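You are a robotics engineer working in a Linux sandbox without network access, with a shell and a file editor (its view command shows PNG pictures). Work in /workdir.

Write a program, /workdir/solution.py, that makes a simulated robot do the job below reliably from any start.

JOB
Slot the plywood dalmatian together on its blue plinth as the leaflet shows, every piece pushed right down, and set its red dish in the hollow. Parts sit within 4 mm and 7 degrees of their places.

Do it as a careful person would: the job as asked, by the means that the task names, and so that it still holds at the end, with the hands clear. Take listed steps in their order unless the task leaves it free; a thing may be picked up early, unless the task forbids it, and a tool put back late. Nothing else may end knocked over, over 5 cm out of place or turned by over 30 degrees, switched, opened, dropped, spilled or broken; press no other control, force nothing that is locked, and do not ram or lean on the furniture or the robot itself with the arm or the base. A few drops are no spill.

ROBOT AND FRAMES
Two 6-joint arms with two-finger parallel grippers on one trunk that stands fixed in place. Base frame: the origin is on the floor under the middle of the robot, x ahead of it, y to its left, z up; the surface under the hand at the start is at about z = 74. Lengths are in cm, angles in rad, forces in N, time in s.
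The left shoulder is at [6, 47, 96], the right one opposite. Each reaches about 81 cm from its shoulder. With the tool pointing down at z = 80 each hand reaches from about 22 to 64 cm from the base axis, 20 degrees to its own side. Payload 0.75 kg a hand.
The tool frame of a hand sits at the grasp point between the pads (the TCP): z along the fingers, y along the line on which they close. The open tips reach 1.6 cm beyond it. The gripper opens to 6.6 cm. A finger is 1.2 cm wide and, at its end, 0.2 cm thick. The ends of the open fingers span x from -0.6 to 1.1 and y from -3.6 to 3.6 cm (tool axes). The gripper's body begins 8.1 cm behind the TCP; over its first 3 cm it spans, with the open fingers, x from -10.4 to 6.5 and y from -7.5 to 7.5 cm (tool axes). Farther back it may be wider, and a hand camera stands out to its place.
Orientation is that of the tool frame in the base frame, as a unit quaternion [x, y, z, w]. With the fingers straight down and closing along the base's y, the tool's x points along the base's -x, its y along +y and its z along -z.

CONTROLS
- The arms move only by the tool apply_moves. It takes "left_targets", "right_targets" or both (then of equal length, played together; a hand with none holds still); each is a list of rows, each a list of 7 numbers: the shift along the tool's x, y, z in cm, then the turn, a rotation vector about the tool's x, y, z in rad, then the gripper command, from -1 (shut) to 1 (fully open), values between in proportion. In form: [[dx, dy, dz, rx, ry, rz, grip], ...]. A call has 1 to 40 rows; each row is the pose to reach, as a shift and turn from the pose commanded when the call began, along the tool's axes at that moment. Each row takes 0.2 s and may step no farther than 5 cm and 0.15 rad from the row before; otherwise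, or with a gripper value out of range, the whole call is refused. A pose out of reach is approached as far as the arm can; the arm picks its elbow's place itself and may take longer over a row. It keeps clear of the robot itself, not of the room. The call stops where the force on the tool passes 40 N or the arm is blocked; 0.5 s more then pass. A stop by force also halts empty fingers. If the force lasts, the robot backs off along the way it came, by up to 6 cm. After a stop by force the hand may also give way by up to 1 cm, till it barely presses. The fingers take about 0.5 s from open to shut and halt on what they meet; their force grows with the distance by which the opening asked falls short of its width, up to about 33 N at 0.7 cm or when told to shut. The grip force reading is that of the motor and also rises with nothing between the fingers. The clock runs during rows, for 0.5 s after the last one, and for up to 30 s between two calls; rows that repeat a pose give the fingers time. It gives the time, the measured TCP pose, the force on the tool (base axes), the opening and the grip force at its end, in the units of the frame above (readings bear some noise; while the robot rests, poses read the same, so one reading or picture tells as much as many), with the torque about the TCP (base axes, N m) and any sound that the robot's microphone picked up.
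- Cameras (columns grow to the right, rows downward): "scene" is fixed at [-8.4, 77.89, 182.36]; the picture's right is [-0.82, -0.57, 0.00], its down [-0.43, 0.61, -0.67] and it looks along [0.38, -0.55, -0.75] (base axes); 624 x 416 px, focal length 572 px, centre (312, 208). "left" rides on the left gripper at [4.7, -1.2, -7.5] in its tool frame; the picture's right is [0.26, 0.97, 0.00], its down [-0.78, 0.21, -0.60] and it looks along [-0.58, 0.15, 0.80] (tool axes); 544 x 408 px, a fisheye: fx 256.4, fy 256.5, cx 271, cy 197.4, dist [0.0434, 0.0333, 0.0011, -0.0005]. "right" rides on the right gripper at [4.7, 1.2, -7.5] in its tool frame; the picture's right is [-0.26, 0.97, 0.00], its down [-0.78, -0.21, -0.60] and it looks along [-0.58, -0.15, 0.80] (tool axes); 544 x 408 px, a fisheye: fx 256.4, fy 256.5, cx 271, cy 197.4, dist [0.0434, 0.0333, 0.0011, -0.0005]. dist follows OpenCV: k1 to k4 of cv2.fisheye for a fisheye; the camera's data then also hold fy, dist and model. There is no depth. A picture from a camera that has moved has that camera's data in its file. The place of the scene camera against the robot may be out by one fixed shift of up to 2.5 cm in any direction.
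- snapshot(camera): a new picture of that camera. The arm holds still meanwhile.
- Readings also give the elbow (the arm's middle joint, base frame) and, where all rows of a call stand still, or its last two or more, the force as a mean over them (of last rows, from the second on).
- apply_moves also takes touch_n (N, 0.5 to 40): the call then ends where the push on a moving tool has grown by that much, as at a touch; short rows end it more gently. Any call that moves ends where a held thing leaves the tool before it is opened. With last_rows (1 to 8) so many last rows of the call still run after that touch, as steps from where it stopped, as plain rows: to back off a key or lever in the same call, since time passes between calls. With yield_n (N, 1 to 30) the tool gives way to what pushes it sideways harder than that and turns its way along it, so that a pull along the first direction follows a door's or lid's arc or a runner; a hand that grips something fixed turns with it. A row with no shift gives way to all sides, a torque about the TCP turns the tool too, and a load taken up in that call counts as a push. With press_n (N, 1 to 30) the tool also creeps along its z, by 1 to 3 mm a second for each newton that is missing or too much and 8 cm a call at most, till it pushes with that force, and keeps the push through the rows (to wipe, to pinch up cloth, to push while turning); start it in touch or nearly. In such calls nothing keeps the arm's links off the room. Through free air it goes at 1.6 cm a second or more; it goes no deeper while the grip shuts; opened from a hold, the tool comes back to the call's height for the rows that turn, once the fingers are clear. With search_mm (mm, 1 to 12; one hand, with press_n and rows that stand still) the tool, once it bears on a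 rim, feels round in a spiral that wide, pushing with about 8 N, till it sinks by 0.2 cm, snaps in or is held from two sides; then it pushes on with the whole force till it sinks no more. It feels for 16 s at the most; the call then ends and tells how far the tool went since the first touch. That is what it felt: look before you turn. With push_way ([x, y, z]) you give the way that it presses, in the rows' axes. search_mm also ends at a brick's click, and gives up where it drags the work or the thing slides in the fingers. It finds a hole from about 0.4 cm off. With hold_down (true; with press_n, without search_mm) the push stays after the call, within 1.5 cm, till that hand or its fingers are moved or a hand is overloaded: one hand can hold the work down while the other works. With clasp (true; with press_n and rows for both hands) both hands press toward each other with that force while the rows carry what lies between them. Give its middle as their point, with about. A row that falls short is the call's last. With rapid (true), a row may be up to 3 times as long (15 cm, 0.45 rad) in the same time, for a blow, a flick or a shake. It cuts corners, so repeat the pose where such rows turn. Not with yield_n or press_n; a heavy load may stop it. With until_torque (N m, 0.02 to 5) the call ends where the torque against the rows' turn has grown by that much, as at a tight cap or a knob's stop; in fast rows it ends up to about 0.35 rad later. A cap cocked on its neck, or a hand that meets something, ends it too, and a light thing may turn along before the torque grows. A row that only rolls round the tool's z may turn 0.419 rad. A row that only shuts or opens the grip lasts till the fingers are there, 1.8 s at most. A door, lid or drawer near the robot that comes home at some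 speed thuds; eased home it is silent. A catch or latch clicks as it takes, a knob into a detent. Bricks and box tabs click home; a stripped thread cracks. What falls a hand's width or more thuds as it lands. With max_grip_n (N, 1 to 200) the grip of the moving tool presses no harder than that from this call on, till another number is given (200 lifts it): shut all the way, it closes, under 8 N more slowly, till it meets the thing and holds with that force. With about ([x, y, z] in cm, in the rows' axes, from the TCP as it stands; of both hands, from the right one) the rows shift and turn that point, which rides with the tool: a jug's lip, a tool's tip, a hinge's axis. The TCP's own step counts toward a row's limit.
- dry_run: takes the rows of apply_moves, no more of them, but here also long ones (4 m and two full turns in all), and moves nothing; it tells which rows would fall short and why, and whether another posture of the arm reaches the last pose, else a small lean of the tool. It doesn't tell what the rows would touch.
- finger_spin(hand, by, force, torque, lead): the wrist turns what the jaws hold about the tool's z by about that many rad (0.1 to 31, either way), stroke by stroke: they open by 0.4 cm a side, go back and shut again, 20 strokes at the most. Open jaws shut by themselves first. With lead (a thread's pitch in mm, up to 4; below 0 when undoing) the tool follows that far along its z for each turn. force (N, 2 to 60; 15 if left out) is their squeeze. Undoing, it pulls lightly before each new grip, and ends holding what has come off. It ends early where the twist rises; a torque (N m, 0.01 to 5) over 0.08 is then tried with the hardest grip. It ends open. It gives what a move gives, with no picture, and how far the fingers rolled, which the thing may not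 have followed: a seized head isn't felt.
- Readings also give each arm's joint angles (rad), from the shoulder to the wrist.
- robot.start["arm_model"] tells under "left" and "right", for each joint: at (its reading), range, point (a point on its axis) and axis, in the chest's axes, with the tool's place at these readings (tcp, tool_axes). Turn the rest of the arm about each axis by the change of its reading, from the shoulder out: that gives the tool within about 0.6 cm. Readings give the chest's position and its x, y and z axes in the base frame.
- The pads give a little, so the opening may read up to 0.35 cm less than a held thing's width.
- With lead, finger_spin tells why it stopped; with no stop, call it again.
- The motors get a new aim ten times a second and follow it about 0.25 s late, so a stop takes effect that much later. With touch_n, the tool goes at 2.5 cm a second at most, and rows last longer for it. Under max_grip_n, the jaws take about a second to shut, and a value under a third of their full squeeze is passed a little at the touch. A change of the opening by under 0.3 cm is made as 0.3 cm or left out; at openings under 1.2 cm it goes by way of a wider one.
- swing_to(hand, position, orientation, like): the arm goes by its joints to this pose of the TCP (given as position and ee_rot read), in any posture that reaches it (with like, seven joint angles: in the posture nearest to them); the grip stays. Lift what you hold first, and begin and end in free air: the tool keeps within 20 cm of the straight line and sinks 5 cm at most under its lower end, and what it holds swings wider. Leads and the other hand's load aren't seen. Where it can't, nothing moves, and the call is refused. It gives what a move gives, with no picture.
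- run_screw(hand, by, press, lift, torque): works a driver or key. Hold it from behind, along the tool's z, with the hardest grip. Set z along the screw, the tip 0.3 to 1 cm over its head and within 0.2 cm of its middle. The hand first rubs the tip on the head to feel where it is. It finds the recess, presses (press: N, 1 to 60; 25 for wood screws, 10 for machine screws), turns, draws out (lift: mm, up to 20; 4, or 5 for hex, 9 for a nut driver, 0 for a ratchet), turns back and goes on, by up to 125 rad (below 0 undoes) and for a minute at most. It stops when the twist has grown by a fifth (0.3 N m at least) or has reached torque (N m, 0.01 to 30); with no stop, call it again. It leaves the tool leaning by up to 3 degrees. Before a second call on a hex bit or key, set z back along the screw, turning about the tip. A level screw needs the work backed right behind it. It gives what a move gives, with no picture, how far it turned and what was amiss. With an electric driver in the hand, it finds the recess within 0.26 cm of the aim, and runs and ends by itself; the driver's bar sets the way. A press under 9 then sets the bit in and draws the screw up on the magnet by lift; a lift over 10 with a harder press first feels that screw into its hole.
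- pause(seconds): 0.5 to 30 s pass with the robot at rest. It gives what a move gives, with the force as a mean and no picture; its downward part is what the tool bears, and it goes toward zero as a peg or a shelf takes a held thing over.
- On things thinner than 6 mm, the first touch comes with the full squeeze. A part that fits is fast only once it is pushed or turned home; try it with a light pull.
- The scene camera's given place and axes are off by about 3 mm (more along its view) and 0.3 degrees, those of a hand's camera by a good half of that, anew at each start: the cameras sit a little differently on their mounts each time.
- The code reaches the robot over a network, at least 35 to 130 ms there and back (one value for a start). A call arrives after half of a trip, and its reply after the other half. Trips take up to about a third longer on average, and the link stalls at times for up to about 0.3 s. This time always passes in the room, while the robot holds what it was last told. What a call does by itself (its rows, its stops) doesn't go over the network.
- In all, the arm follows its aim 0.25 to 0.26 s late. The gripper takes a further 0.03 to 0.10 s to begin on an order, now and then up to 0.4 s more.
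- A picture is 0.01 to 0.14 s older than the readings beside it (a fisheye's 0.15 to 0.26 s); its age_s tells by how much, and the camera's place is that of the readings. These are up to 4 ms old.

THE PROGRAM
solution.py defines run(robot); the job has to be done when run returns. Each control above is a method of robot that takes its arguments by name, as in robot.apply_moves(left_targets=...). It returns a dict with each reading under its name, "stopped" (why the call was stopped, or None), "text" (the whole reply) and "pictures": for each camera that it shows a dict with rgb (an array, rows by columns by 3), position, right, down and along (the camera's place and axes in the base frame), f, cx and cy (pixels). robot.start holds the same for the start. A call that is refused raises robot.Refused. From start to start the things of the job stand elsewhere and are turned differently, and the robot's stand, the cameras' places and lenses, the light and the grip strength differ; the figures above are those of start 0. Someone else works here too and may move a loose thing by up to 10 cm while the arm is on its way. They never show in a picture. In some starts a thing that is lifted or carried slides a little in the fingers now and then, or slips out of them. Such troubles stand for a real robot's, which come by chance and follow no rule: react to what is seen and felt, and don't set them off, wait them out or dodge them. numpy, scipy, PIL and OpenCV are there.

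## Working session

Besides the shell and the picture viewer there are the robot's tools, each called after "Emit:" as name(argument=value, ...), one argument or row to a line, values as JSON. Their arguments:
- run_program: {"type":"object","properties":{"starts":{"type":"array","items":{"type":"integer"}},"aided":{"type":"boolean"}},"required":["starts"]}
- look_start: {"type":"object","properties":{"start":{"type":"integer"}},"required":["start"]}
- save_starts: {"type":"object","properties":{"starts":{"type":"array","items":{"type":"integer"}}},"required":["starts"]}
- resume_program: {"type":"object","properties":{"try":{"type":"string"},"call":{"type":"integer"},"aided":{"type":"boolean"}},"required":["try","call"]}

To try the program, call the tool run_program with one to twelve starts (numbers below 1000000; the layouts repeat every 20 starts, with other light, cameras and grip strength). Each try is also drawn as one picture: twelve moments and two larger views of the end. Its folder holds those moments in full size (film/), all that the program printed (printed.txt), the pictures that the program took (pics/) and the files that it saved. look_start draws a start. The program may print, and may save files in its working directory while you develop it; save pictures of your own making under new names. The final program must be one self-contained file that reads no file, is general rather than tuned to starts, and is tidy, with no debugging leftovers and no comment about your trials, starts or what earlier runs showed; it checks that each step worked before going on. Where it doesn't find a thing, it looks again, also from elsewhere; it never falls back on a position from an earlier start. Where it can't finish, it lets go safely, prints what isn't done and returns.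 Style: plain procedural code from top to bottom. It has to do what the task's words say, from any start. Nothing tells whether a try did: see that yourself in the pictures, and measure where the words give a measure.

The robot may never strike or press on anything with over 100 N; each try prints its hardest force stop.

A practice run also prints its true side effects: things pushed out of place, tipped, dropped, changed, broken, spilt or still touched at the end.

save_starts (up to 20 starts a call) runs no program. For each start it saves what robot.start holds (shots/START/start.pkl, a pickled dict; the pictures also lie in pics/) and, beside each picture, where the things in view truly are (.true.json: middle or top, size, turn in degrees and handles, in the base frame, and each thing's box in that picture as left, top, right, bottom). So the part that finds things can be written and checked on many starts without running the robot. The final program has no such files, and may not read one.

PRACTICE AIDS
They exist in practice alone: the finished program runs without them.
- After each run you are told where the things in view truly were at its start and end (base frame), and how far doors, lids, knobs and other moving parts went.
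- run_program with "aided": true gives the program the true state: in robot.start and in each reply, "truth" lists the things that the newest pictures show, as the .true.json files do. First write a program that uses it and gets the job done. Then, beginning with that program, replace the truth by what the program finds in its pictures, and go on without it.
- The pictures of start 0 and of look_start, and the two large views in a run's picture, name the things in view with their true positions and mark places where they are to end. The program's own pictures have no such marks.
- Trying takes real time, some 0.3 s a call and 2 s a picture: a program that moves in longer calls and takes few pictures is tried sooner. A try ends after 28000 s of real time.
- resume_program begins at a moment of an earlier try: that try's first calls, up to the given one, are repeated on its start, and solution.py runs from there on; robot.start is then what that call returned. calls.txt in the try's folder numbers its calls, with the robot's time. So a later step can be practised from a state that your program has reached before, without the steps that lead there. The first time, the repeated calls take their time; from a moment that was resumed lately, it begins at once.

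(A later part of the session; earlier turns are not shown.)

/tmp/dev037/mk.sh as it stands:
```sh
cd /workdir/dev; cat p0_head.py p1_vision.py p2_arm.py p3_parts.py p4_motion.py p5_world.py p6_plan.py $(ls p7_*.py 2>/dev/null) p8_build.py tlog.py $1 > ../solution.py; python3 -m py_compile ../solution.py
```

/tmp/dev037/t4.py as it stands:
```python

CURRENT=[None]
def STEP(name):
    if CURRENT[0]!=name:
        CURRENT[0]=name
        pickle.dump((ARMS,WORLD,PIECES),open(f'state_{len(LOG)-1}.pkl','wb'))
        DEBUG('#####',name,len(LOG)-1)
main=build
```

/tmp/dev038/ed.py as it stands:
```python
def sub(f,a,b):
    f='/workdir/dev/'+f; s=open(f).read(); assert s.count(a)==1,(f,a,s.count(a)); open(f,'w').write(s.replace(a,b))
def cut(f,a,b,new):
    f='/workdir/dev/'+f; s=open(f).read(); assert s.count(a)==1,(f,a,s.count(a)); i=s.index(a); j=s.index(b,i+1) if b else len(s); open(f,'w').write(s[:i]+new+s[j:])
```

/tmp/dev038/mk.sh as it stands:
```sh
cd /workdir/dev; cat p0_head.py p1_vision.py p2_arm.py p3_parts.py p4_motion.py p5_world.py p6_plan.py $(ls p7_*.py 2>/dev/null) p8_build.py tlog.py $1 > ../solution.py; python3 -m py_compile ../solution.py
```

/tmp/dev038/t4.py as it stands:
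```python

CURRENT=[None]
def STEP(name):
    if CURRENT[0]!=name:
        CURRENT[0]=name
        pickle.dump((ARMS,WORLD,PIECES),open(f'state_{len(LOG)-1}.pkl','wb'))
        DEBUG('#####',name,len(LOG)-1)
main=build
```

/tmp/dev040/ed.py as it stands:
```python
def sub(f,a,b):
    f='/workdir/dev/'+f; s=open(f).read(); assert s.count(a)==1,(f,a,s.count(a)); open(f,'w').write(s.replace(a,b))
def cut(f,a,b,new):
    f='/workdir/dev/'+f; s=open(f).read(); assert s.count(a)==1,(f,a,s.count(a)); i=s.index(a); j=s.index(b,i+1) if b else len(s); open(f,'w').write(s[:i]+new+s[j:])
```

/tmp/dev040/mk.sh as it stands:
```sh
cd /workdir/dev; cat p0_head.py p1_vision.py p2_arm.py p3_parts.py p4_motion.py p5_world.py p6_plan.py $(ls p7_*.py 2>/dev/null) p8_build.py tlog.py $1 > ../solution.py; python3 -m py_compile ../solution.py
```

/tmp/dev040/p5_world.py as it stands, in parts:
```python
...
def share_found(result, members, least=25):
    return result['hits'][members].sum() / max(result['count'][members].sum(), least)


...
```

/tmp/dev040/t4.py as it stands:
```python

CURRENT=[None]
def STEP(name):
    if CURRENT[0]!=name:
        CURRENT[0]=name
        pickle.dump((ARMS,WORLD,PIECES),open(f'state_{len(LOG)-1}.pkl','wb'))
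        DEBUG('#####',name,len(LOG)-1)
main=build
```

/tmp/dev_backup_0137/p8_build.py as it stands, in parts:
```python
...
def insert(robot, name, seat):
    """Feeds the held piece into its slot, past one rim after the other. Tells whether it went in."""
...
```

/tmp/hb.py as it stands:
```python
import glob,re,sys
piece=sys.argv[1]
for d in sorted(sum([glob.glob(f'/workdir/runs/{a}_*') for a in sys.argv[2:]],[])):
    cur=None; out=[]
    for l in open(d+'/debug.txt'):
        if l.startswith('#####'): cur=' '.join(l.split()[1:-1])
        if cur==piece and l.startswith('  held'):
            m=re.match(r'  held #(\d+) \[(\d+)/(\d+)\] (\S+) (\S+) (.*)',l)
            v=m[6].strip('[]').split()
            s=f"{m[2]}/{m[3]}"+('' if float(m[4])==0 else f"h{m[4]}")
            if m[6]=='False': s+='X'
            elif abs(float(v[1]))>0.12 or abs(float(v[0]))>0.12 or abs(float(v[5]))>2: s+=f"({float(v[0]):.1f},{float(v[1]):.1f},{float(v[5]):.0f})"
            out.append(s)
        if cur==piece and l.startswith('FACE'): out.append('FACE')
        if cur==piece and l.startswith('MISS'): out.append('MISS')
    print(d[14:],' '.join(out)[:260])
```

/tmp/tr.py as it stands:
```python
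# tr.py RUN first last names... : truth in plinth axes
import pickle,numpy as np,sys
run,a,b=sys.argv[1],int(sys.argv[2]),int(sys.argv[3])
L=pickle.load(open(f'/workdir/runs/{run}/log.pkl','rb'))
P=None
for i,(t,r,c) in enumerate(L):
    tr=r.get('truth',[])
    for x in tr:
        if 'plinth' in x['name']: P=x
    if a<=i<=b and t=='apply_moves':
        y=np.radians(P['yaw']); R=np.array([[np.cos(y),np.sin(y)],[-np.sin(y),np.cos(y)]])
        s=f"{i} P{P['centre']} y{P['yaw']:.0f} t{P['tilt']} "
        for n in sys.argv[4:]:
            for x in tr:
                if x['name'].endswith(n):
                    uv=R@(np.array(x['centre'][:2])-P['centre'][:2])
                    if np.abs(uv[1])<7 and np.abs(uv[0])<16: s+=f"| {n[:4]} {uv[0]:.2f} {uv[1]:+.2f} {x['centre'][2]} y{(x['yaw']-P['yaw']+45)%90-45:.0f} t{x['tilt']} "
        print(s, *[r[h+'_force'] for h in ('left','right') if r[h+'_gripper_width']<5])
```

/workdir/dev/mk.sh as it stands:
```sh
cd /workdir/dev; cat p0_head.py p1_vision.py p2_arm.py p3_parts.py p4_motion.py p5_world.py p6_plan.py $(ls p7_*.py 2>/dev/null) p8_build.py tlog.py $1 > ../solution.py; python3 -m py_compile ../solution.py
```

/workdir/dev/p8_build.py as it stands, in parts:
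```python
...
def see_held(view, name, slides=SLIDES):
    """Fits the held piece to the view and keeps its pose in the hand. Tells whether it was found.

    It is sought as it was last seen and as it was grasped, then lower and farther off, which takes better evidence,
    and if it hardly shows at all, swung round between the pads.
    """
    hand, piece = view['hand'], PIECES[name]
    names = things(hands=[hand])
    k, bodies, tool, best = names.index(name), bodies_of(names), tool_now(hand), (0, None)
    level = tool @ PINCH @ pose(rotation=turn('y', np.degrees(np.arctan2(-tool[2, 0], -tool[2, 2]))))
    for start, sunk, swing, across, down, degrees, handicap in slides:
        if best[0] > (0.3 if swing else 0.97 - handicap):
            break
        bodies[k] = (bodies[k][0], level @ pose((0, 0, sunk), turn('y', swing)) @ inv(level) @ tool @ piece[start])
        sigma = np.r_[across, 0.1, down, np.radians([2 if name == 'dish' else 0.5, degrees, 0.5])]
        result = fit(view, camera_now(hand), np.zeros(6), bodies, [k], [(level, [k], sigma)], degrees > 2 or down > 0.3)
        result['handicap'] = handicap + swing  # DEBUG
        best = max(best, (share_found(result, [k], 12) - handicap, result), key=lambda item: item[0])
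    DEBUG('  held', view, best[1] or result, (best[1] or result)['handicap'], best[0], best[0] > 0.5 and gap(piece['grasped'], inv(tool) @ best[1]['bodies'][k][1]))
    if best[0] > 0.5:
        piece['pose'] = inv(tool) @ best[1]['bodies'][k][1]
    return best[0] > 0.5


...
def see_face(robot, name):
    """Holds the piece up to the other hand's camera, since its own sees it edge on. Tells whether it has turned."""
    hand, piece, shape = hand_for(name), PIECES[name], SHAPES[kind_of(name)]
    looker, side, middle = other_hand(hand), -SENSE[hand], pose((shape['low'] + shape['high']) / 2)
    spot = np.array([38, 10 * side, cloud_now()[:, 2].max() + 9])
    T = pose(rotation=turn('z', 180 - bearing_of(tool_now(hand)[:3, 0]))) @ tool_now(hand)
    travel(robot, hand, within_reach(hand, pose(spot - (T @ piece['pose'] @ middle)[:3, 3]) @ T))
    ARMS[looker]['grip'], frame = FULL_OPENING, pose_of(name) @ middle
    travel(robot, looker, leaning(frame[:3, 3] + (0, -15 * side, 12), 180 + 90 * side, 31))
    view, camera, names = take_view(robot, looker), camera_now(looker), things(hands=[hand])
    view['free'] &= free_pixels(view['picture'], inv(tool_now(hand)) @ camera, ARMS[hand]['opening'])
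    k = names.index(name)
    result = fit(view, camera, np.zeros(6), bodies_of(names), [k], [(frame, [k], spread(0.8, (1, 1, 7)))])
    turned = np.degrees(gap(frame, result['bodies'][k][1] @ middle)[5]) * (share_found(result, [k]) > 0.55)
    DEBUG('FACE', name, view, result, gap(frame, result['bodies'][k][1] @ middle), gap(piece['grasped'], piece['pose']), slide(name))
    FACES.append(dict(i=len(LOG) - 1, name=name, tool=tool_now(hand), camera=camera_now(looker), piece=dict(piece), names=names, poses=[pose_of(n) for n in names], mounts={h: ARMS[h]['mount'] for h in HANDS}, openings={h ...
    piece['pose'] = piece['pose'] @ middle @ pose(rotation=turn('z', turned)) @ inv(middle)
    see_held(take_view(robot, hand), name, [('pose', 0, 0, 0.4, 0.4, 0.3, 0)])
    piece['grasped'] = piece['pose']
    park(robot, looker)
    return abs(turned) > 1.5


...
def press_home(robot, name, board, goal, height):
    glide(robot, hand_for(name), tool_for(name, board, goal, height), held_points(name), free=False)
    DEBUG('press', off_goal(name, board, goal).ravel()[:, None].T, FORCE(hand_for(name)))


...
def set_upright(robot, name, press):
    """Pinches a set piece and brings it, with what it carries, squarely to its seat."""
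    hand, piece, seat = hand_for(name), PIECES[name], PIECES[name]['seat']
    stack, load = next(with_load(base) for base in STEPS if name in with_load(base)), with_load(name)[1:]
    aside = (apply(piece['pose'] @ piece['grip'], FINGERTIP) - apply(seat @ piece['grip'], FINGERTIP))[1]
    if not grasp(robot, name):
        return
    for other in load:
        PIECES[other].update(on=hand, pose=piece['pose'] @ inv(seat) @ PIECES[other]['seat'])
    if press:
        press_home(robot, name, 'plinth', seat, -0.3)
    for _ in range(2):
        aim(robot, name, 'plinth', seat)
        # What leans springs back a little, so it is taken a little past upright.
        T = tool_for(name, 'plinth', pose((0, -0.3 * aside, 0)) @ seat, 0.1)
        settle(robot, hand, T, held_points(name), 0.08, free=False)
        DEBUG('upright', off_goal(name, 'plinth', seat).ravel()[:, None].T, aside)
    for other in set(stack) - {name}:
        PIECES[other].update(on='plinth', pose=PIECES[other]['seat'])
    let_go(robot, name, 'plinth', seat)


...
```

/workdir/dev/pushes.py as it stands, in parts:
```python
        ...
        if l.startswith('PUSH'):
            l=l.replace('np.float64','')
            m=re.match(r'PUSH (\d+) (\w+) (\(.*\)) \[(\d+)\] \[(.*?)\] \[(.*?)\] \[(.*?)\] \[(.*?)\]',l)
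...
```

```bash
cd /workdir/dev; cat > /tmp/e2.py <<'EOF'
import sys; sys.path.insert(0,'/workdir/dev')
from ed import *
sub('p8_build.py','''    if press:
        press_home(robot, name, 'plinth', seat, -0.3)
''','''    press_home(robot, name, 'plinth', seat, -0.3 if press else 0.05)
''')
sub('p8_build.py','''        best = max(best, (share_found(result, [k], 12) - handicap, result), key=lambda item: item[0])
''','''        best = max(best, (share_found(result, [k], 12) - handicap, result), key=lambda item: item[0])
        if not handicap and result['count'][k] < 12:
            break
''')
sub('p8_build.py','''    and if it hardly shows at all, swung round between the pads.
''','''    and if it hardly shows at all, swung round between the pads. A piece that is mostly hidden isn't sought further.
''')
sub('p8_build.py',"[('pose', 0, 0, 0.4, 0.4, 0.3, 0)]","[('pose', 0, 0, 0.12, 0.4, 0.3, 0)]")
EOF
python3 /tmp/e2.py; cd ..; python3 /tmp/hb.py ears 038 042 | cut -c1-200; python3 /tmp/hb.py tail 042 | cut -c1-200;  python3 /tmp/hb.py head 042 | cut -c1-200
```

```text
038_start118 37/44 37/41 39/44 38/41 35/36 29/32 28/30 34/34 33/36h0.02 40/43h0.03(-0.0,-0.2,-1) 38/41(-0.1,-0.2,-1) 36/41 33/40
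038_start125 36/44 38/42 43/44 39/43 31/32
038_start133 
038_start136 51/64h0.12(0.1,-0.7,2) 13/17h0.03(0.0,-0.4,0) 33/39(0.1,-0.4,0) 44/51(0.1,-0.4,0) 45/52(0.1,-0.5,0) 42/48(0.1,-0.5,0) 37/46h0.04(0.0,-0.7,-0) 41/44(0.0,-0.7,-0) 34/37h0.08 28/34h0.02
038_start139 40/46 35/39 44/46 40/41 34/40h0.02
038_start140 42/45h0.03 30/32 36/40 41/44 40/42 MISS 38/40 32/33
038_start141 25/47 41/48 41/51 41/46 38/40(-0.1,-0.1,-1) 20/23 22/26 23/26 22/25 26/34 23/27
038_start142 
038_start144 39/47 39/47 46/47h0.03 42/44h0.02 38/44
038_start145 41/42 39/41 40/43h0.03 37/38h0.02 35/38 32/33 33/37 31/31 33/35 34/36 24/29 26/27h0.03(-0.0,-0.2,-0)
038_start146 43/48 44/46 44/46 46/48 43/44
038_start147 
042_start118 37/47 40/46 43/45 39/42 37/40
042_start145 
042_start150 39/47 40/45 45/46 41/43 38/39
042_start151 33/46 38/42 42/43 41/43 41/45
042_start152 27/48 23/25 36/38 46/47 44/45
042_start153 35/43 42/43 44/46 38/40 38/40 36/40
042_start154 53/59h0.04(-0.1,-0.8,-1) 52/59(-0.2,-0.9,-1) FACE 44/47(-0.2,-0.8,-1) 57/57 57/59 57/58 55/55 54/55 50/50 47/50
042_start155 14/42X 40/42 37/42 37/40 38/39
042_start156 42/46 37/42 42/46h0.03 44/48 40/42 MISS 34/39h0.02 33/36 37/39 38/38
042_start157 50/55h0.03 18/21h0.03 33/37 38/43 38/41h0.02
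042_start158 44/47 39/44 45/47 41/43 39/42
042_start159 40/46 39/42h0.02 44/46 41/42 41/41
042_start118 54/77 62/68 66/70 69/74 47/61
042_start145 67/78 62/66 62/67 68/73 53/59
042_start150 67/81 63/71 61/67 60/67 51/56h0.02
042_start151 50/57 43/44 39/53 34/51h0.02 31/46
042_start152 49/54 38/43 47/51 43/46 45/46
042_start153 60/78 44/48 41/46 46/50 46/50 39/44 43/45
042_start154 69/80 53/58h0.02 54/60 62/68 44/50
042_start155 61/75 49/52 49/53h0.02 49/55 48/55 47/48h0.02 45/47h0.02
042_start156 71/82 50/56 48/54 51/56 45/49h0.02 41/46
042_start157 65/74 69/74 72/75 69/74 46/48
042_start158 60/72 49/58 59/65 58/62 44/48
042_start159 67/76 47/49 46/49 58/61h0.02 44/47
042_start118 108/133 125/137 126/135 121/138 124/137 120/133 120/129 88/98 95/105
042_start145 124/134 117/128 114/124 115/127 119/137h0.02
042_start150 115/138 116/134 120/135 119/132h0.03 111/122h0.02 77/87h0.08(0.0,-0.1,2) 75/91(-0.0,-0.1,2)
042_start151 65/70 21/21h0.08 28/35h0.02 47/50 52/55 58/60
042_start152 66/79 71/75 66/74 72/76 63/72h0.02
042_start153 114/134 124/134 124/130 120/127 124/132
042_start154 117/133 116/126 118/128 121/130h0.03 106/123 103/115 114/128
042_start155 105/125 119/132 112/123 116/128 116/128 106/119 110/125
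042_start156 116/137 118/131 118/127(0.0,0.1,-0) 120/131(0.0,0.1,0) 113/126h0.02 53/56 58/59
042_start157 64/71 35/35 52/55 57/58 55/57
042_start158 103/117 100/111 104/111 104/110 103/115
042_start159 110/118 107/117 108/117 111/117 101/114
```

```bash
cd /workdir; awk '/##### bone/{f=1} f' runs/042_start151/debug.txt | sed 's/np.float64//g' | cut -c1-170 | head -50; python3 /tmp/tr.py 042_start151 498 520 'plywood bone' head collar | cut -c1-190
```

```text
##### bone 489
===== bone (50, 17.4, array([2.97, 3.16, 0.  ])) 1031.70 490
rack #492 [150/165] 0.79 False
at grip [-0.01 -0.03  0.04 -0.13 -0.28  0.15]
opening 0.33
  held #496 [22/29] 0 0.79 [ 0.04 -0.07  0.01 -0.01  0.05  0.29]
  held #498 [23/26] 0 0.90 [ 0.05 -0.07  0.01 -0.    0.1   0.35]
  dog #498 [246/281] [[0.05 0.06 0.05]] [[-0.26  0.11  3.38]] [0.86]
  held #500 [24/26] 0 0.93 [ 0.06 -0.07  0.01  0.02  0.15  0.45]
  dog #500 [304/332] [[ 0.07 -0.03  0.07]] [[ 0.05 -0.06  1.72]] [0.88]
settled 1.50 [[-0.02 -0.03  1.72]] 501
down 0.95 [[ 0.02 -0.05  0.97]] [0.7, -0.5, 2.4]
  held #502 [27/29] 0 0.94 [ 0.06 -0.07  0.01  0.01  0.21  0.51]
  dog #502 [334/369] [[ 0.06 -0.01  0.06]] [[ 0.1  -0.07  0.97]] [0.82]
settled 0.95 [[ 0.04 -0.06  0.97]] 503
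down 0.15 [[-0.02 -0.2   0.57]] [-1.0, -0.9, 4.0]
  held #505 [26/28] 0.02 0.92 [ 0.05 -0.07 -0.    0.    0.06  0.29]
down -0.15 [[-0.27 -0.04  0.4 ]] [1.4, 1.8, 3.5]
press [[-0.36  0.15  0.35]] [7.6, 3.8, 0.1]
  held #507 [27/28] 0.02 0.95 [ 0.04 -0.06 -0.    0.    0.03  0.23]
  ADRIFT? #507 [(16, (0.0)), (146, (0.0)), (110, (0.0))] [array([ 0.02, -0.07, -0.14]), array([-0.02,  0.05, -0.14])]
   refit head 0.14 1 0.12 [-0.09 -0.3   0.02 -0.03 -0.48  0.63]
   refit head 0.14 3 0.88 [-0.18  0.46 -0.07 -4.81  0.45 12.45]
  AMISS head #507 0.88 [-0.04  0.49 -0.09 -4.66  0.62 12.11]
  dog #507 [289/417] [[-0.56  0.24 -0.46]] [[-0.57  0.11  0.3 ]] [0.88]
NOT HOME 0.77
MISS 0.77
  held #509 [24/26] 0 0.93 [ 0.05 -0.07  0.    0.    0.07  0.3 ]
  ADRIFT? #509 [(76, (0.0)), (75, (0.0)), (35, (0.0))] [array([ 0.06, -0.01,  0.07]), array([ 0.06, -0.03,  0.07])]
   refit head 0.12 1 0.46 [ 0.06 -0.28  0.03  0.18  6.05 -6.28]
   refit head 0.12 3 0.90 [ 0.07 -0.32  0.06  2.71 -0.13 -9.51]
  dog #509 [256/421] [[-0.13  0.07 -0.01]] [[-0.09 -0.14  0.71]] [0.9]
settled 1.12 [[ 0.03 -0.06  1.18]] 512
down 0.63 [[-0.07 -0.03  0.68]] [1.8, 1.5, 2.1]
down 0.15 [[0.01 0.03 0.12]] [2.4, 1.2, 1.1]
press [[-0.09  0.04  0.07]] [-5.4, -3.6, 0.5]
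  held #515 [23/23] 0 0.98 [ 0.06 -0.07  0.    0.    0.12  0.38]
  dog #515 [431/453] [[-0.15  0.04  0.01]] [[-0.13  0.14  0.07]] [0.89]
relaxed [[-0.01  0.03  0.08]] [-2.7, -2.7, 0.6]
##### head 518
placed #520 [280/289] 1.00 [-0.02  0.04 -0.01 -0.46 -0.24  0.08]
##### bone 520
   refit bone 0.53 1 0.55 [ 0.   -0.01 -0.01 -0.13 -0.11 -0.17]
   refit bone 0.53 3 0.75 [ 0.13  0.01  0.04 -1.37 -0.99 -0.03]
placed #522 [347/381] 0.75 [ 0.22  0.11  0.05 -0.2  -1.99  0.02]
##### ears 522
===== ears (25, 24.7, array([1.79, 3.79, 0.  ])) 1101.00 523
rack #525 [188/200] 0.89 False
at grip [ 0.1  -0.11 -0.1   0.12  0.27  0.18]
opening 0.33
499 P[35.9, 3.1, 75.3] y-179 t0 | plyw -12.90 -0.07 95.2 y0 t0 | head -10.50 +0.08 92.5 y0 t1 | coll -8.70 +0.05 89.1 y0 t1  [-0.1, 0.5, -0.1] [1.4, 0.4, 2.5]
501 P[35.9, 3.1, 75.3] y-179 t0 | plyw -12.80 -0.08 94.5 y0 t1 | head -10.50 +0.08 92.5 y0 t1 | coll -8.70 +0.05 89.1 y0 t1  [-0.8, -0.5, -0.2] [0.7, -0.5, 2.4]
503 P[35.9, 3.1, 75.3] y-179 t0 | plyw -12.91 -0.27 94.1 y0 t1 | head -10.50 -0.02 92.5 y0 t6 | coll -8.30 +0.04 89.1 y0 t1  [0.1, 0.5, 0.0] [-1.0, -0.9, 4.0]
504 P[35.9, 3.1, 75.3] y-179 t0 | plyw -13.10 -0.07 93.9 y0 t1 | head -10.70 +0.09 92.4 y0 t10 | coll -8.30 +0.04 89.2 y0 t2  [0.6, 0.2, 0.2] [1.4, 1.8, 3.5]
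506 P[35.9, 3.1, 75.3] y-179 t0 | plyw -13.20 +0.13 93.8 y-1 t1 | head -10.70 +0.29 92.5 y0 t12 | coll -8.30 +0.04 89.2 y-1 t2  [0.1, 0.3, -0.5] [7.6, 3.8, 0.1]
508 P[35.9, 3.1, 75.3] y-179 t0 | plyw -12.80 -0.08 94.2 y0 t1 | head -10.50 +0.08 92.5 y-1 t2 | coll -8.50 +0.05 89.1 y-1 t1  [0.1, 0.1, -0.7] [1.8, 0.2, 2.7]
510 P[35.9, 3.1, 75.3] y-179 t0 | plyw -12.70 +0.02 94.6 y0 t1 | head -10.40 +0.08 92.5 y-1 t1 | coll -8.60 +0.05 89.1 y-1 t2  [-0.5, 0.6, -0.2] [-2.0, -0.5, 1.8]
511 P[35.9, 3.1, 75.3] y-179 t0 | plyw -12.80 +0.02 94.7 y0 t1 | head -10.40 +0.08 92.5 y-1 t1 | coll -8.60 +0.05 89.1 y-1 t2  [0.3, -1.0, -0.3] [-0.7, 0.4, 1.9]
512 P[35.9, 3.1, 75.3] y-179 t0 | plyw -12.90 +0.03 94.2 y-1 t1 | head -10.40 -0.02 92.5 y-1 t1 | coll -8.60 +0.05 89.1 y-1 t2  [-0.5, 0.0, 0.2] [1.8, 1.5, 2.1]
513 P[35.9, 3.1, 75.3] y-179 t0 | plyw -12.90 +0.13 93.7 y-1 t1 | head -10.50 +0.08 92.5 y-1 t1 | coll -8.60 +0.05 89.1 y-1 t0  [0.2, -0.1, -0.3] [2.4, 1.2, 1.1]
514 P[35.9, 3.1, 75.3] y-179 t0 | plyw -13.00 +0.13 93.6 y-1 t1 | head -10.60 +0.09 92.5 y-1 t2 | coll -8.60 +0.05 89.1 y-1 t1  [-0.1, 0.6, 0.5] [-5.4, -3.6, 0.5]
516 P[35.9, 3.1, 75.3] y-179 t0 | plyw -13.00 +0.13 93.6 y-1 t1 | head -10.70 +0.09 92.5 y-1 t2 | coll -8.70 +0.05 89.1 y-1 t1  [1.2, -0.2, -0.3] [-2.7, -2.7, 0.6]
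517 P[35.9, 3.1, 75.3] y-179 t0 | plyw -12.80 +0.12 93.5 y-1 t1 | head -10.50 +0.08 92.5 y-1 t1 | coll -8.60 +0.05 89.1 y-1 t1  [0.0, -0.1, 0.4] [-2.8, -1.6, 0.1]
518 P[35.9, 3.1, 75.3] y-179 t0 | plyw -12.80 +0.12 93.5 y-1 t1 | head -10.50 +0.08 92.5 y-1 t1 | coll -8.60 +0.05 89.1 y-1 t1  [0.1, 0.6, -0.5] [0.8, 0.9, -3.9]
519 P[35.9, 3.1, 75.3] y-179 t0 | plyw -12.80 +0.12 93.5 y-1 t1 | head -10.50 +0.08 92.5 y-1 t1 | coll -8.60 +0.05 89.1 y-1 t1  [-0.1, 0.6, 1.1] [-4.1, -10.5, -1.2]
```

```bash
cd /workdir; sh dev/mk.sh t4.py; df -h /workdir | tail -1; du -sh runs
```

```text
/dev/vda        252G   20G   62G  25% /
18G	runs
```

Emit:
run_program(
  starts=[145,160,161,162,163,164,165,166,167,168,169,118],
  aided=true,
)

```text
start 145: the program ran to its end; ended at 1568 s after 861 calls; force stops 0; side effects: none; picture: runs/043_start145/film.png
truly, at the start (base frame, cm): blue dog plinth middle [43.3, 2.6, 75.4], turned 10.0 degrees; hind legs middle [51.8, 43.7, 80.7], turned -90.0 degrees; front legs middle [51.8, 35.5, 80.7], turned -90.0 degrees; rump middle [51.8, 28.3, 77.9], turned -90.0 degrees; large rib middle [44.3, 43.7, 78.2], turned -90.0 degrees; small rib middle [44.3, 35.7, 77.4], turned -90.0 degrees; large rib middle [44.3, 28.5, 78.2], turned -90.0 degrees; black ears middle [36.8, 43.7, 77.3], turned -90.0 degrees; large rib middle [36.8, 35.5, 78.2], turned -90.0 degrees; small rib middle [36.8, 28.3, 77.4], turned -90.0 degrees; backbone middle [52.5, -26.7, 78.4], turned -93.0 degrees; dog head middle [45.3, -20.1, 78.5], turned -93.0 degrees; dog tail middle [44.9, -28.5, 78.5], turned -93.0 degrees; red collar middle [44.6, -34.8, 77.7], turned -93.0 degrees; plywood bone middle [37.9, -19.8, 76.7], turned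 -93.0 degrees; toy dog dish middle [38.2, -31.0, 76.4], turned -93.0 degrees
truly, at the end (base frame, cm): blue dog plinth middle [36.6, -1.9, 75.4], turned 37.0 degrees; hind legs middle [42.1, 2.3, 81.1], turned -53.0 degrees; front legs middle [31.6, -5.7, 81.1], turned -52.0 degrees; rump middle [43.8, 3.6, 85.3], turned -52.0 degrees; large rib middle [33.3, -4.4, 84.8], turned 128.0 degrees; small rib middle [38.6, -0.4, 85.2], turned -52.0 degrees; large rib middle [35.1, -3.1, 84.8], turned 128.0 degrees; black ears middle [36.7, 43.8, 77.3], turned -90.0 degrees; large rib middle [36.8, -1.7, 84.8], turned 128.0 degrees; small rib middle [40.3, 0.9, 85.2], turned 128.0 degrees; backbone middle [36.4, -2.1, 86.0], turned 38.0 degrees; dog head middle [28.2, -8.4, 92.5], turned 37.0 degrees; dog tail middle [44.2, 3.9, 89.1], turned 37.0 degrees; red collar middle [29.7, -7.2, 89.1], turned -53.0 degrees; plywood bone middle [25.6, -10.7, 77.0], turned 108.0 degrees; toy dog dish middle [29.8, -11.3, 77.4], turned 23.0 degrees
Not done: bone, ears

start 160: the program ran to its end; ended at 1803 s after 901 calls; force stops 0; side effects: none; picture: runs/043_start160/film.png
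truly, at the start (base frame, cm): blue dog plinth middle [44.3, 3.8, 75.4], turned -140.0 degrees; hind legs middle [51.8, 43.7, 80.7], turned -90.0 degrees; front legs middle [51.8, 35.5, 80.7], turned -90.0 degrees; rump middle [51.8, 28.3, 77.9], turned -90.0 degrees; large rib middle [44.3, 43.6, 78.2], turned -90.0 degrees; small rib middle [44.3, 35.7, 77.4], turned -90.0 degrees; large rib middle [44.3, 28.4, 78.2], turned -90.0 degrees; black ears middle [36.8, 43.7, 77.3], turned -90.0 degrees; large rib middle [36.8, 35.4, 78.2], turned -90.0 degrees; small rib middle [36.8, 28.3, 77.4], turned -90.0 degrees; backbone middle [52.9, -26.5, 78.4], turned -92.0 degrees; dog head middle [45.6, -20.0, 78.5], turned -92.0 degrees; dog tail middle [45.3, -28.4, 78.5], turned -92.0 degrees; red collar middle [45.0, -34.6, 77.7], turned -92.0 degrees; plywood bone middle [38.1, -19.6, 76.7], turned -92.0 degrees; toy dog dish middle [38.6, -30.9, 76.4], turned -92.0 degrees
truly, at the end (base frame, cm): blue dog plinth middle [36.3, -3.8, 75.4], turned -178.0 degrees; hind legs middle [29.5, -4.1, 81.1], turned -88.0 degrees; front legs middle [42.7, -3.5, 81.1], turned 92.0 degrees; rump middle [27.3, -4.1, 85.3], turned -88.0 degrees; large rib middle [40.5, -3.6, 84.8], turned 92.0 degrees; small rib middle [33.9, -3.9, 85.2], turned 92.0 degrees; large rib middle [38.3, -3.7, 84.8], turned 93.0 degrees; black ears middle [36.5, 43.8, 77.3], turned -90.0 degrees; large rib middle [36.1, -3.8, 84.8], turned 93.0 degrees; small rib middle [31.7, -4.0, 85.2], turned 92.0 degrees; backbone middle [36.7, -3.8, 86.0], turned -178.0 degrees; dog head middle [47.0, -3.4, 92.5], turned -178.0 degrees; dog tail middle [26.8, -4.1, 89.1], turned -178.0 degrees; red collar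 middle [45.1, -3.4, 89.1], turned -88.0 degrees; plywood bone middle [49.2, -3.3, 93.5], turned -88.0 degrees; toy dog dish middle [47.3, 0.0, 77.4], turned -34.0 degrees
Not done: dish, bone, ears

start 161: the program ran to its end; ended at 1272 s after 603 calls; force stops 0; side effects: none; picture: runs/043_start161/film.png
truly, at the start (base frame, cm): blue dog plinth middle [38.1, 12.3, 75.4], turned -87.0 degrees; hind legs middle [46.8, 48.7, 80.7], turned -90.0 degrees; front legs middle [46.8, 40.5, 80.7], turned -90.0 degrees; rump middle [46.8, 33.3, 77.9], turned -90.0 degrees; large rib middle [39.3, 48.6, 78.2], turned -90.0 degrees; small rib middle [39.3, 40.7, 77.4], turned -90.0 degrees; large rib middle [39.3, 33.4, 78.2], turned -90.0 degrees; black ears middle [31.8, 48.7, 77.3], turned -90.0 degrees; large rib middle [31.8, 40.4, 78.2], turned -90.0 degrees; small rib middle [31.8, 33.3, 77.4], turned -90.0 degrees; backbone middle [50.4, -19.4, 78.4], turned -90.0 degrees; dog head middle [42.9, -13.2, 78.5], turned -90.0 degrees; dog tail middle [42.9, -21.6, 78.5], turned -90.0 degrees; red collar middle [42.9, -27.8, 77.7], turned -90.0 degrees; plywood bone middle [35.4, -13.2, 76.7], turned -90.0 degrees; toy dog dish middle [36.3, -24.4, 76.4], turned -90.0 degrees
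truly, at the end (base frame, cm): blue dog plinth middle [32.4, 0.9, 75.4], turned 5.0 degrees; hind legs middle [39.2, 1.5, 81.1], turned 95.0 degrees; front legs middle [26.0, 0.3, 81.1], turned 95.0 degrees; rump middle [41.3, 1.7, 85.3], turned 95.0 degrees; large rib middle [28.2, 0.5, 84.8], turned 95.0 degrees; small rib middle [34.7, 1.1, 85.2], turned 95.0 degrees; large rib middle [30.4, 0.7, 84.8], turned 95.0 degrees; black ears middle [23.3, 0.0, 94.2], turned 96.0 degrees; large rib middle [32.6, 0.9, 84.8], turned 95.0 degrees; small rib middle [36.9, 1.3, 85.2], turned 95.0 degrees; backbone middle [32.0, 0.8, 86.0], turned 5.0 degrees; dog head middle [21.8, -0.2, 92.5], turned 6.0 degrees; dog tail middle [41.8, 1.8, 89.1], turned 5.0 degrees; red collar middle [23.6, 0.1, 89.1], turned -85.0 degrees; plywood bone middle [19.5, -0.4, 93.5], turned -85.0 degrees; toy dog dish middle [21.6, -3.4, 77.4], turned 106.0 degrees
The dog is built and its dish is set.

start 162: the program ran to its end; ended at 1337 s after 674 calls; force stops 0; side effects: none; picture: runs/043_start162/film.png
truly, at the start (base frame, cm): blue dog plinth middle [49.5, 0.3, 75.4], turned -98.0 degrees; hind legs middle [56.8, 38.7, 80.7], turned -90.0 degrees; front legs middle [56.8, 30.5, 80.7], turned -90.0 degrees; rump middle [56.8, 23.3, 77.9], turned -90.0 degrees; large rib middle [49.3, 38.6, 78.2], turned -90.0 degrees; small rib middle [49.3, 30.7, 77.4], turned -90.0 degrees; large rib middle [49.3, 23.4, 78.2], turned -90.0 degrees; black ears middle [41.8, 38.7, 77.3], turned -90.0 degrees; large rib middle [41.8, 30.4, 78.2], turned -90.0 degrees; small rib middle [41.8, 23.3, 77.4], turned -90.0 degrees; backbone middle [57.7, -30.4, 78.4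], turned -89.0 degrees; dog head middle [50.1, -24.3, 78.5], turned -89.0 degrees; dog tail middle [50.3, -32.7, 78.5], turned -89.0 degrees; red collar middle [50.4, -39.0, 77.7], turned -89.0 degrees; plywood bone middle [42.6, -24.5, 76.7], turned -89.0 degrees; toy dog dish middle [43.7, -35.7, 76.4], turned -89.0 degrees
truly, at the end (base frame, cm): blue dog plinth middle [43.9, -8.5, 75.4], turned 0.0 degrees; hind legs middle [50.7, -8.4, 81.1], turned -90.0 degrees; front legs middle [37.5, -8.5, 81.1], turned -90.0 degrees; rump middle [52.9, -8.4, 85.3], turned -90.0 degrees; large rib middle [39.7, -8.4, 84.8], turned -90.0 degrees; small rib middle [46.3, -8.4, 85.2], turned -90.0 degrees; large rib middle [41.9, -8.4, 84.8], turned -90.0 degrees; black ears middle [34.8, -8.5, 94.2], turned -90.0 degrees; large rib middle [44.1, -8.4, 84.8], turned 90.0 degrees; small rib middle [48.5, -8.4, 85.2], turned 90.0 degrees; backbone middle [43.5, -8.4, 86.0], turned 0.0 degrees; dog head middle [33.2, -8.5, 92.5], turned 0.0 degrees; dog tail middle [53.4, -8.5, 89.1], turned 0.0 degrees; red collar middle [35.1, -8.5, 89.1], turned -90.0 degrees; plywood bone middle [31.0, -8.5, 93.5], turned -91.0 degrees; toy dog dish middle [32.7, -11.7, 77.4], turned -54.0 degrees
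The dog is built and its dish is set.

start 163: the program ran to its end; ended at 1149 s after 591 calls; force stops 0; side effects: none; picture: runs/043_start163/film.png
truly, at the start (base frame, cm): blue dog plinth middle [41.6, 0.5, 75.4], turned 2.0 degrees; hind legs middle [46.8, 38.7, 80.7], turned -90.0 degrees; front legs middle [46.8, 30.5, 80.7], turned -90.0 degrees; rump middle [46.8, 23.3, 77.9], turned -90.0 degrees; large rib middle [39.3, 38.6, 78.2], turned -90.0 degrees; small rib middle [39.3, 30.7, 77.4], turned -90.0 degrees; large rib middle [39.3, 23.4, 78.2], turned -90.0 degrees; black ears middle [31.8, 38.7, 77.3], turned -90.0 degrees; large rib middle [31.8, 30.4, 78.2], turned -90.0 degrees; small rib middle [31.8, 23.3, 77.4], turned -90.0 degrees; backbone middle [47.2, -29.6, 78.4], turned -94.0 degrees; dog head middle [40.2, -22.9, 78.5], turned -94.0 degrees; dog tail middle [39.6, -31.3, 78.5], turned -94.0 degrees; red collar middle [39.1, -37.5, 77.7], turned -94.0 degrees; plywood bone middle [32.7, -22.3, 76.7], turned -94.0 degrees; toy dog dish middle [32.8, -33.5, 76.4], turned -94.0 degrees
truly, at the end (base frame, cm): blue dog plinth middle [34.7, -1.9, 75.4], turned 33.0 degrees; hind legs middle [40.5, 1.7, 81.1], turned 123.0 degrees; front legs middle [29.4, -5.4, 81.1], turned 123.0 degrees; rump middle [42.3, 2.9, 85.3], turned -58.0 degrees; large rib middle [31.2, -4.2, 84.8], turned 122.0 degrees; small rib middle [36.8, -0.7, 85.2], turned 123.0 degrees; large rib middle [33.0, -3.0, 84.8], turned 123.0 degrees; black ears middle [23.7, 3.5, 74.2], turned -54.0 degrees; large rib middle [34.9, -1.8, 84.8], turned 122.0 degrees; small rib middle [38.6, 0.5, 85.2], turned 122.0 degrees; backbone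 middle [34.4, -2.2, 86.0], turned 32.0 degrees; dog head middle [25.7, -7.7, 92.5], turned 33.0 degrees; dog tail middle [42.7, 3.2, 89.1], turned 34.0 degrees; red collar middle [27.3, -6.7, 89.2], turned -58.0 degrees; plywood bone middle [23.8, -8.9, 93.5], turned -57.0 degrees; toy dog dish middle [27.2, -10.8, 77.4], turned 76.0 degrees
Not done: ears

start 164: the program ran to its end; ended at 1207 s after 582 calls; force stops 0; side effects: none; picture: runs/043_start164/film.png
truly, at the start (base frame, cm): blue dog plinth middle [47.6, 11.5, 75.4], turned -98.0 degrees; hind legs middle [51.8, 48.7, 80.7], turned -90.0 degrees; front legs middle [51.8, 40.5, 80.7], turned -90.0 degrees; rump middle [51.8, 33.3, 77.9], turned -90.0 degrees; large rib middle [44.3, 48.6, 78.2], turned -90.0 degrees; small rib middle [44.3, 40.7, 77.4], turned -90.0 degrees; large rib middle [44.3, 33.4, 78.2], turned -90.0 degrees; black ears middle [36.8, 48.7, 77.3], turned -90.0 degrees; large rib middle [36.8, 40.4, 78.2], turned -90.0 degrees; small rib middle [36.8, 33.3, 77.4], turned -90.0 degrees; backbone middle [55.1, -20.2, 78.4], turned -83.0 degrees; dog head middle [46.9, -14.9, 78.5], turned -83.0 degrees; dog tail middle [47.9, -23.3, 78.5], turned -83.0 degrees; red collar middle [48.6, -29.5, 77.7], turned -83.0 degrees; plywood bone middle [39.5, -15.8, 76.7], turned -83.0 degrees; toy dog dish middle [41.7, -26.8, 76.4], turned -83.0 degrees
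truly, at the end (base frame, cm): blue dog plinth middle [34.6, 0.4, 75.3], turned 1.0 degrees; hind legs middle [41.4, 0.4, 81.1], turned -89.0 degrees; front legs middle [28.2, 0.3, 81.0], turned -89.0 degrees; rump middle [43.5, 0.4, 85.3], turned 91.0 degrees; large rib middle [30.3, 0.3, 84.7], turned 90.0 degrees; small rib middle [36.9, 0.3, 85.1], turned 91.0 degrees; large rib middle [32.5, 0.3, 84.7], turned 90.0 degrees; black ears middle [25.2, 0.3, 94.0], turned 91.0 degrees; large rib middle [34.7, 0.3, 84.7], turned 90.0 degrees; small rib middle [39.1, 0.4, 85.1], turned -89.0 degrees; backbone middle [34.1, 0.3, 85.9], turned 0.0 degrees; dog head middle [23.8, 0.3, 92.3], turned 1.0 degrees; dog tail middle [44.0, 0.4, 89.1], turned 0.0 degrees; red collar middle [25.7, 0.3, 89.0], turned -89.0 degrees; plywood bone middle [21.5, 0.2, 93.3], turned -89.0 degrees; toy dog dish middle [23.5, -3.0, 77.2], turned 83.0 degrees
The dog is built and its dish is set.

start 165: the program ran to its end; ended at 1832 s after 887 calls; force stops 0; side effects: none; picture: runs/043_start165/film.png
truly, at the start (base frame, cm): blue dog plinth middle [43.3, 2.6, 75.4], turned 10.0 degrees; hind legs middle [51.8, 43.7, 80.7], turned -90.0 degrees; front legs middle [51.8, 35.5, 80.7], turned -90.0 degrees; rump middle [51.8, 28.3, 77.9], turned -90.0 degrees; large rib middle [44.3, 43.7, 78.2], turned -90.0 degrees; small rib middle [44.3, 35.7, 77.4], turned -90.0 degrees; large rib middle [44.3, 28.5, 78.2], turned -90.0 degrees; black ears middle [36.8, 43.7, 77.3], turned -90.0 degrees; large rib middle [36.8, 35.5, 78.2], turned -90.0 degrees; small rib middle [36.8, 28.3, 77.4], turned -90.0 degrees; backbone middle [52.5, -26.7, 78.4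], turned -93.0 degrees; dog head middle [45.3, -20.1, 78.5], turned -93.0 degrees; dog tail middle [44.9, -28.5, 78.5], turned -93.0 degrees; red collar middle [44.6, -34.8, 77.7], turned -93.0 degrees; plywood bone middle [37.9, -19.8, 76.7], turned -93.0 degrees; toy dog dish middle [38.2, -31.0, 76.4], turned -93.0 degrees
truly, at the end (base frame, cm): blue dog plinth middle [37.3, -3.4, 75.4], turned 28.0 degrees; hind legs middle [43.3, -0.2, 81.1], turned 118.0 degrees; front legs middle [31.7, -6.5, 81.1], turned -62.0 degrees; rump middle [45.3, 0.8, 85.3], turned -62.0 degrees; large rib middle [33.6, -5.4, 84.8], turned -62.0 degrees; small rib middle [39.5, -2.3, 85.2], turned -62.0 degrees; large rib middle [35.6, -4.4, 84.8], turned 118.0 degrees; black ears middle [29.2, -7.7, 94.2], turned 118.0 degrees; large rib middle [37.5, -3.3, 84.8], turned 118.0 degrees; small rib middle [41.4, -1.3, 85.2], turned 118.0 degrees; backbone middle [37.0, -3.6, 86.0], turned 28.0 degrees; dog head middle [27.8, -8.4, 92.5], turned 28.0 degrees; dog tail middle [45.7, 1.0, 89.1], turned 28.0 degrees; red collar middle [29.5, -7.6, 89.2], turned -62.0 degrees; plywood bone middle [25.8, -9.5, 93.5], turned -62.0 degrees; toy dog dish middle [29.0, -11.7, 77.4], turned 35.0 degrees
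The dog is built and its dish is set.

start 166: the program ran to its end; ended at 1472 s after 782 calls; force stops 0; side effects: none; picture: runs/043_start166/film.png
truly, at the start (base frame, cm): blue dog plinth middle [42.3, 2.1, 75.4], turned -161.0 degrees; hind legs middle [51.8, 43.7, 80.7], turned -90.0 degrees; front legs middle [51.8, 35.5, 80.7], turned -90.0 degrees; rump middle [51.8, 28.3, 77.9], turned -90.0 degrees; large rib middle [44.3, 43.6, 78.2], turned -90.0 degrees; small rib middle [44.3, 35.7, 77.4], turned -90.0 degrees; large rib middle [44.3, 28.4, 78.2], turned -90.0 degrees; black ears middle [36.8, 43.7, 77.3], turned -90.0 degrees; large rib middle [36.8, 35.4, 78.2], turned -90.0 degrees; small rib middle [36.8, 28.3, 77.4], turned -90.0 degrees; backbone middle [54.0, -25.8, 78.4], turned -90.0 degrees; dog head middle [46.6, -19.6, 78.5], turned -90.0 degrees; dog tail middle [46.5, -28.0, 78.5], turned -90.0 degrees; red collar middle [46.5, -34.3, 77.7], turned -90.0 degrees; plywood bone middle [39.1, -19.6, 76.7], turned -90.0 degrees; toy dog dish middle [39.9, -30.8, 76.4], turned -90.0 degrees
truly, at the end (base frame, cm): blue dog plinth middle [35.8, -2.9, 75.3], turned -178.0 degrees; hind legs middle [29.0, -3.2, 81.0], turned -88.0 degrees; front legs middle [42.2, -2.7, 81.1], turned 92.0 degrees; rump middle [26.7, -3.2, 85.2], turned -88.0 degrees; large rib middle [39.9, -2.8, 84.7], turned 92.0 degrees; small rib middle [33.3, -3.0, 85.1], turned 92.0 degrees; large rib middle [37.7, -2.8, 84.7], turned 92.0 degrees; black ears middle [36.5, 43.7, 77.3], turned -90.0 degrees; large rib middle [35.5, -2.9, 84.7], turned 92.0 degrees; small rib middle [31.1, -3.1, 85.1], turned 93.0 degrees; backbone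 middle [36.1, -2.9, 85.9], turned -178.0 degrees; dog head middle [46.3, -2.6, 92.5], turned -178.0 degrees; dog tail middle [26.2, -3.2, 88.9], turned -179.0 degrees; red collar middle [44.4, -2.6, 89.1], turned -88.0 degrees; plywood bone middle [48.6, -2.5, 93.5], turned -88.0 degrees; toy dog dish middle [46.8, 0.9, 77.4], turned -10.0 degrees
Not done: dish, bone, ears

start 167: the program ran to its end; ended at 1119 s after 546 calls; force stops 0; side effects: none; picture: runs/043_start167/film.png
truly, at the start (base frame, cm): blue dog plinth middle [44.4, 4.7, 75.4], turned -22.0 degrees; hind legs middle [51.8, 43.7, 80.7], turned -90.0 degrees; front legs middle [51.8, 35.5, 80.7], turned -90.0 degrees; rump middle [51.8, 28.3, 77.9], turned -90.0 degrees; large rib middle [44.3, 43.6, 78.2], turned -90.0 degrees; small rib middle [44.3, 35.7, 77.4], turned -90.0 degrees; large rib middle [44.3, 28.4, 78.2], turned -90.0 degrees; black ears middle [36.8, 43.7, 77.3], turned -90.0 degrees; large rib middle [36.8, 35.4, 78.2], turned -90.0 degrees; small rib middle [36.8, 28.3, 77.4], turned -90.0 degrees; backbone middle [53.7, -30.8, 78.4], turned -109.0 degrees; dog head middle [48.6, -22.5, 78.5], turned -109.0 degrees; dog tail middle [45.9, -30.5, 78.5], turned -109.0 degrees; red collar middle [43.9, -36.4, 77.7], turned -109.0 degrees; plywood bone middle [41.5, -20.2, 76.7], turned -109.0 degrees; toy dog dish middle [38.7, -31.1, 76.4], turned -109.0 degrees
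truly, at the end (base frame, cm): blue dog plinth middle [36.6, -2.6, 75.4], turned 30.0 degrees; hind legs middle [42.5, 0.8, 81.1], turned 120.0 degrees; front legs middle [31.1, -5.8, 81.1], turned -60.0 degrees; rump middle [44.4, 1.9, 85.3], turned -60.0 degrees; large rib middle [32.9, -4.7, 84.8], turned 120.0 degrees; small rib middle [38.6, -1.4, 85.2], turned 120.0 degrees; large rib middle [34.8, -3.6, 84.8], turned -60.0 degrees; black ears middle [28.7, -7.2, 94.2], turned 121.0 degrees; large rib middle [36.8, -2.5, 84.8], turned 120.0 degrees; small rib middle [40.6, -0.3, 85.2], turned 120.0 degrees; backbone middle [36.2, -2.8, 86.0], turned 30.0 degrees; dog head middle [27.4, -8.0, 92.5], turned 31.0 degrees; dog tail middle [44.8, 2.1, 89.1], turned 30.0 degrees; red collar middle [29.0, -7.0, 89.1], turned -60.0 degrees; plywood bone middle [25.4, -9.2, 93.5], turned -59.0 degrees; toy dog dish middle [28.5, -11.1, 77.4], turned 9.0 degrees
The dog is built and its dish is set.

start 168: the program ran to its end; ended at 1151 s after 569 calls; force stops 0; side effects: none; picture: runs/043_start168/film.png
truly, at the start (base frame, cm): blue dog plinth middle [39.1, 9.7, 75.4], turned 81.0 degrees; hind legs middle [46.8, 48.7, 80.7], turned -90.0 degrees; front legs middle [46.8, 40.5, 80.7], turned -90.0 degrees; rump middle [46.8, 33.3, 77.9], turned -90.0 degrees; large rib middle [39.3, 48.6, 78.2], turned -90.0 degrees; small rib middle [39.3, 40.7, 77.4], turned -90.0 degrees; large rib middle [39.3, 33.4, 78.2], turned -90.0 degrees; black ears middle [31.8, 48.7, 77.3], turned -90.0 degrees; large rib middle [31.8, 40.4, 78.2], turned -90.0 degrees; small rib middle [31.8, 33.3, 77.4], turned -90.0 degrees; backbone middle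 [49.8, -22.0, 78.4], turned -95.0 degrees; dog head middle [42.8, -15.2, 78.5], turned -95.0 degrees; dog tail middle [42.1, -23.6, 78.5], turned -95.0 degrees; red collar middle [41.6, -29.8, 77.7], turned -95.0 degrees; plywood bone middle [35.3, -14.6, 76.7], turned -95.0 degrees; toy dog dish middle [35.3, -25.9, 76.4], turned -95.0 degrees
truly, at the end (base frame, cm): blue dog plinth middle [25.8, 3.0, 75.4], turned 81.0 degrees; hind legs middle [27.0, 9.7, 81.1], turned 171.0 degrees; front legs middle [24.8, -3.3, 81.1], turned 171.0 degrees; rump middle [27.3, 11.9, 85.3], turned -10.0 degrees; large rib middle [25.1, -1.1, 84.8], turned 171.0 degrees; small rib middle [26.3, 5.4, 85.2], turned 171.0 degrees; large rib middle [25.5, 1.1, 84.8], turned 171.0 degrees; black ears middle [24.3, -6.1, 94.2], turned 170.0 degrees; large rib middle [25.9, 3.2, 84.8], turned 171.0 degrees; small rib middle [26.6, 7.6, 85.2], turned 171.0 degrees; backbone middle [25.8, 2.6, 86.0], turned 81.0 degrees; dog head middle [24.0, -7.5, 92.5], turned 80.0 degrees; dog tail middle [27.4, 12.4, 89.1], turned 80.0 degrees; red collar middle [24.4, -5.6, 89.1], turned 170.0 degrees; plywood bone middle [23.7, -9.8, 93.5], turned 170.0 degrees; toy dog dish middle [27.3, -8.5, 77.4], turned 70.0 degrees
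The dog is built and its dish is set.

start 169: the program ran to its end; ended at 1140 s after 567 calls; force stops 0; side effects: none; picture: runs/043_start169/film.png
truly, at the start (base frame, cm): blue dog plinth middle [35.9, 9.0, 75.4], turned -79.0 degrees; hind legs middle [46.8, 48.7, 80.7], turned -90.0 degrees; front legs middle [46.8, 40.5, 80.7], turned -90.0 degrees; rump middle [46.8, 33.3, 77.9], turned -90.0 degrees; large rib middle [39.3, 48.7, 78.2], turned -90.0 degrees; small rib middle [39.3, 40.7, 77.4], turned -90.0 degrees; large rib middle [39.3, 33.5, 78.2], turned -90.0 degrees; black ears middle [31.8, 48.7, 77.3], turned -90.0 degrees; large rib middle [31.8, 40.5, 78.2], turned -90.0 degrees; small rib middle [31.8, 33.3, 77.4], turned -90.0 degrees; backbone middle [49.2, -22.4, 78.4], turned -96.0 degrees; dog head middle [42.4, -15.5, 78.5], turned -96.0 degrees; red collar middle [40.9, -30.0, 77.7], turned -96.0 degrees; plywood bone middle [34.9, -14.7, 76.7], turned -96.0 degrees; toy dog dish middle [34.7, -26.0, 76.4], turned -96.0 degrees; rib holder middle [38.5, 41.5, 75.2], turned -90.0 degrees
truly, at the end (base frame, cm): blue dog plinth middle [33.7, 0.2, 75.4], turned -9.0 degrees; hind legs middle [40.5, -0.9, 81.1], turned 81.0 degrees; front legs middle [27.4, 1.2, 81.1], turned -99.0 degrees; rump middle [42.6, -1.2, 85.3], turned -100.0 degrees; large rib middle [29.6, 0.8, 84.8], turned 81.0 degrees; small rib middle [36.1, -0.2, 85.2], turned 81.0 degrees; large rib middle [31.8, 0.5, 84.8], turned -99.0 degrees; black ears middle [24.7, 1.5, 94.2], turned 81.0 degrees; large rib middle [33.9, 0.2, 84.8], turned 81.0 degrees; small rib middle [38.3, -0.5, 85.2], turned -99.0 degrees; backbone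 middle [33.3, 0.3, 86.0], turned -9.0 degrees; dog head middle [23.2, 1.8, 92.5], turned -8.0 degrees; dog tail middle [43.1, -1.3, 89.1], turned -9.0 degrees; red collar middle [25.1, 1.5, 89.1], turned -99.0 degrees; plywood bone middle [20.9, 2.1, 93.5], turned -99.0 degrees; toy dog dish middle [22.2, -1.3, 77.4], turned 95.0 degrees
The dog is built and its dish is set.

start 118: the program ran to its end; ended at 1236 s after 615 calls; force stops 0; side effects: none; picture: runs/043_start118/film.png
truly, at the start (base frame, cm): blue dog plinth middle [37.4, 9.4, 75.4], turned -91.0 degrees; hind legs middle [47.3, 48.7, 80.7], turned -89.0 degrees; front legs middle [47.5, 40.5, 80.7], turned -89.0 degrees; rump middle [47.6, 33.3, 77.9], turned -89.0 degrees; large rib middle [39.8, 48.5, 78.2], turned -89.0 degrees; small rib middle [40.0, 40.5, 77.4], turned -89.0 degrees; large rib middle [40.1, 33.3, 78.2], turned -89.0 degrees; black ears middle [32.3, 48.5, 77.3], turned -89.0 degrees; large rib middle [32.5, 40.2, 78.2], turned -89.0 degrees; small rib middle [32.6, 33.0, 77.4], turned -89.0 degrees; backbone middle [47.7, -19.5, 78.4], turned -84.0 degrees; dog head middle [39.6, -14.1, 78.5], turned -84.0 degrees; dog tail middle [40.4, -22.5, 78.5], turned -84.0 degrees; red collar middle [41.0, -28.7, 77.7], turned -84.0 degrees; plywood bone middle [32.1, -14.8, 76.7], turned -84.0 degrees; toy dog dish middle [34.1, -25.9, 76.4], turned -84.0 degrees
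truly, at the end (base frame, cm): blue dog plinth middle [33.6, -1.5, 75.4], turned 10.0 degrees; hind legs middle [40.4, -0.3, 81.1], turned 100.0 degrees; front legs middle [27.3, -2.5, 81.1], turned 100.0 degrees; rump middle [42.5, 0.0, 85.3], turned -81.0 degrees; large rib middle [29.5, -2.2, 84.8], turned 100.0 degrees; small rib middle [36.0, -1.1, 85.2], turned 100.0 degrees; large rib middle [31.7, -1.8, 84.8], turned 100.0 degrees; black ears middle [24.6, -3.0, 94.2], turned 100.0 degrees; large rib middle [33.8, -1.4, 84.8], turned 100.0 degrees; small rib middle [38.2, -0.7, 85.2], turned 100.0 degrees; backbone middle [33.2, -1.5, 86.0], turned 10.0 degrees; dog head middle [23.1, -3.3, 92.5], turned 10.0 degrees; dog tail middle [43.0, 0.1, 89.1], turned 9.0 degrees; red collar middle [25.0, -2.9, 89.1], turned -80.0 degrees; plywood bone middle [20.8, -3.7, 93.5], turned -80.0 degrees; toy dog dish middle [23.2, -6.6, 77.4], turned 94.0 degrees
The dog is built and its dish is set.
```

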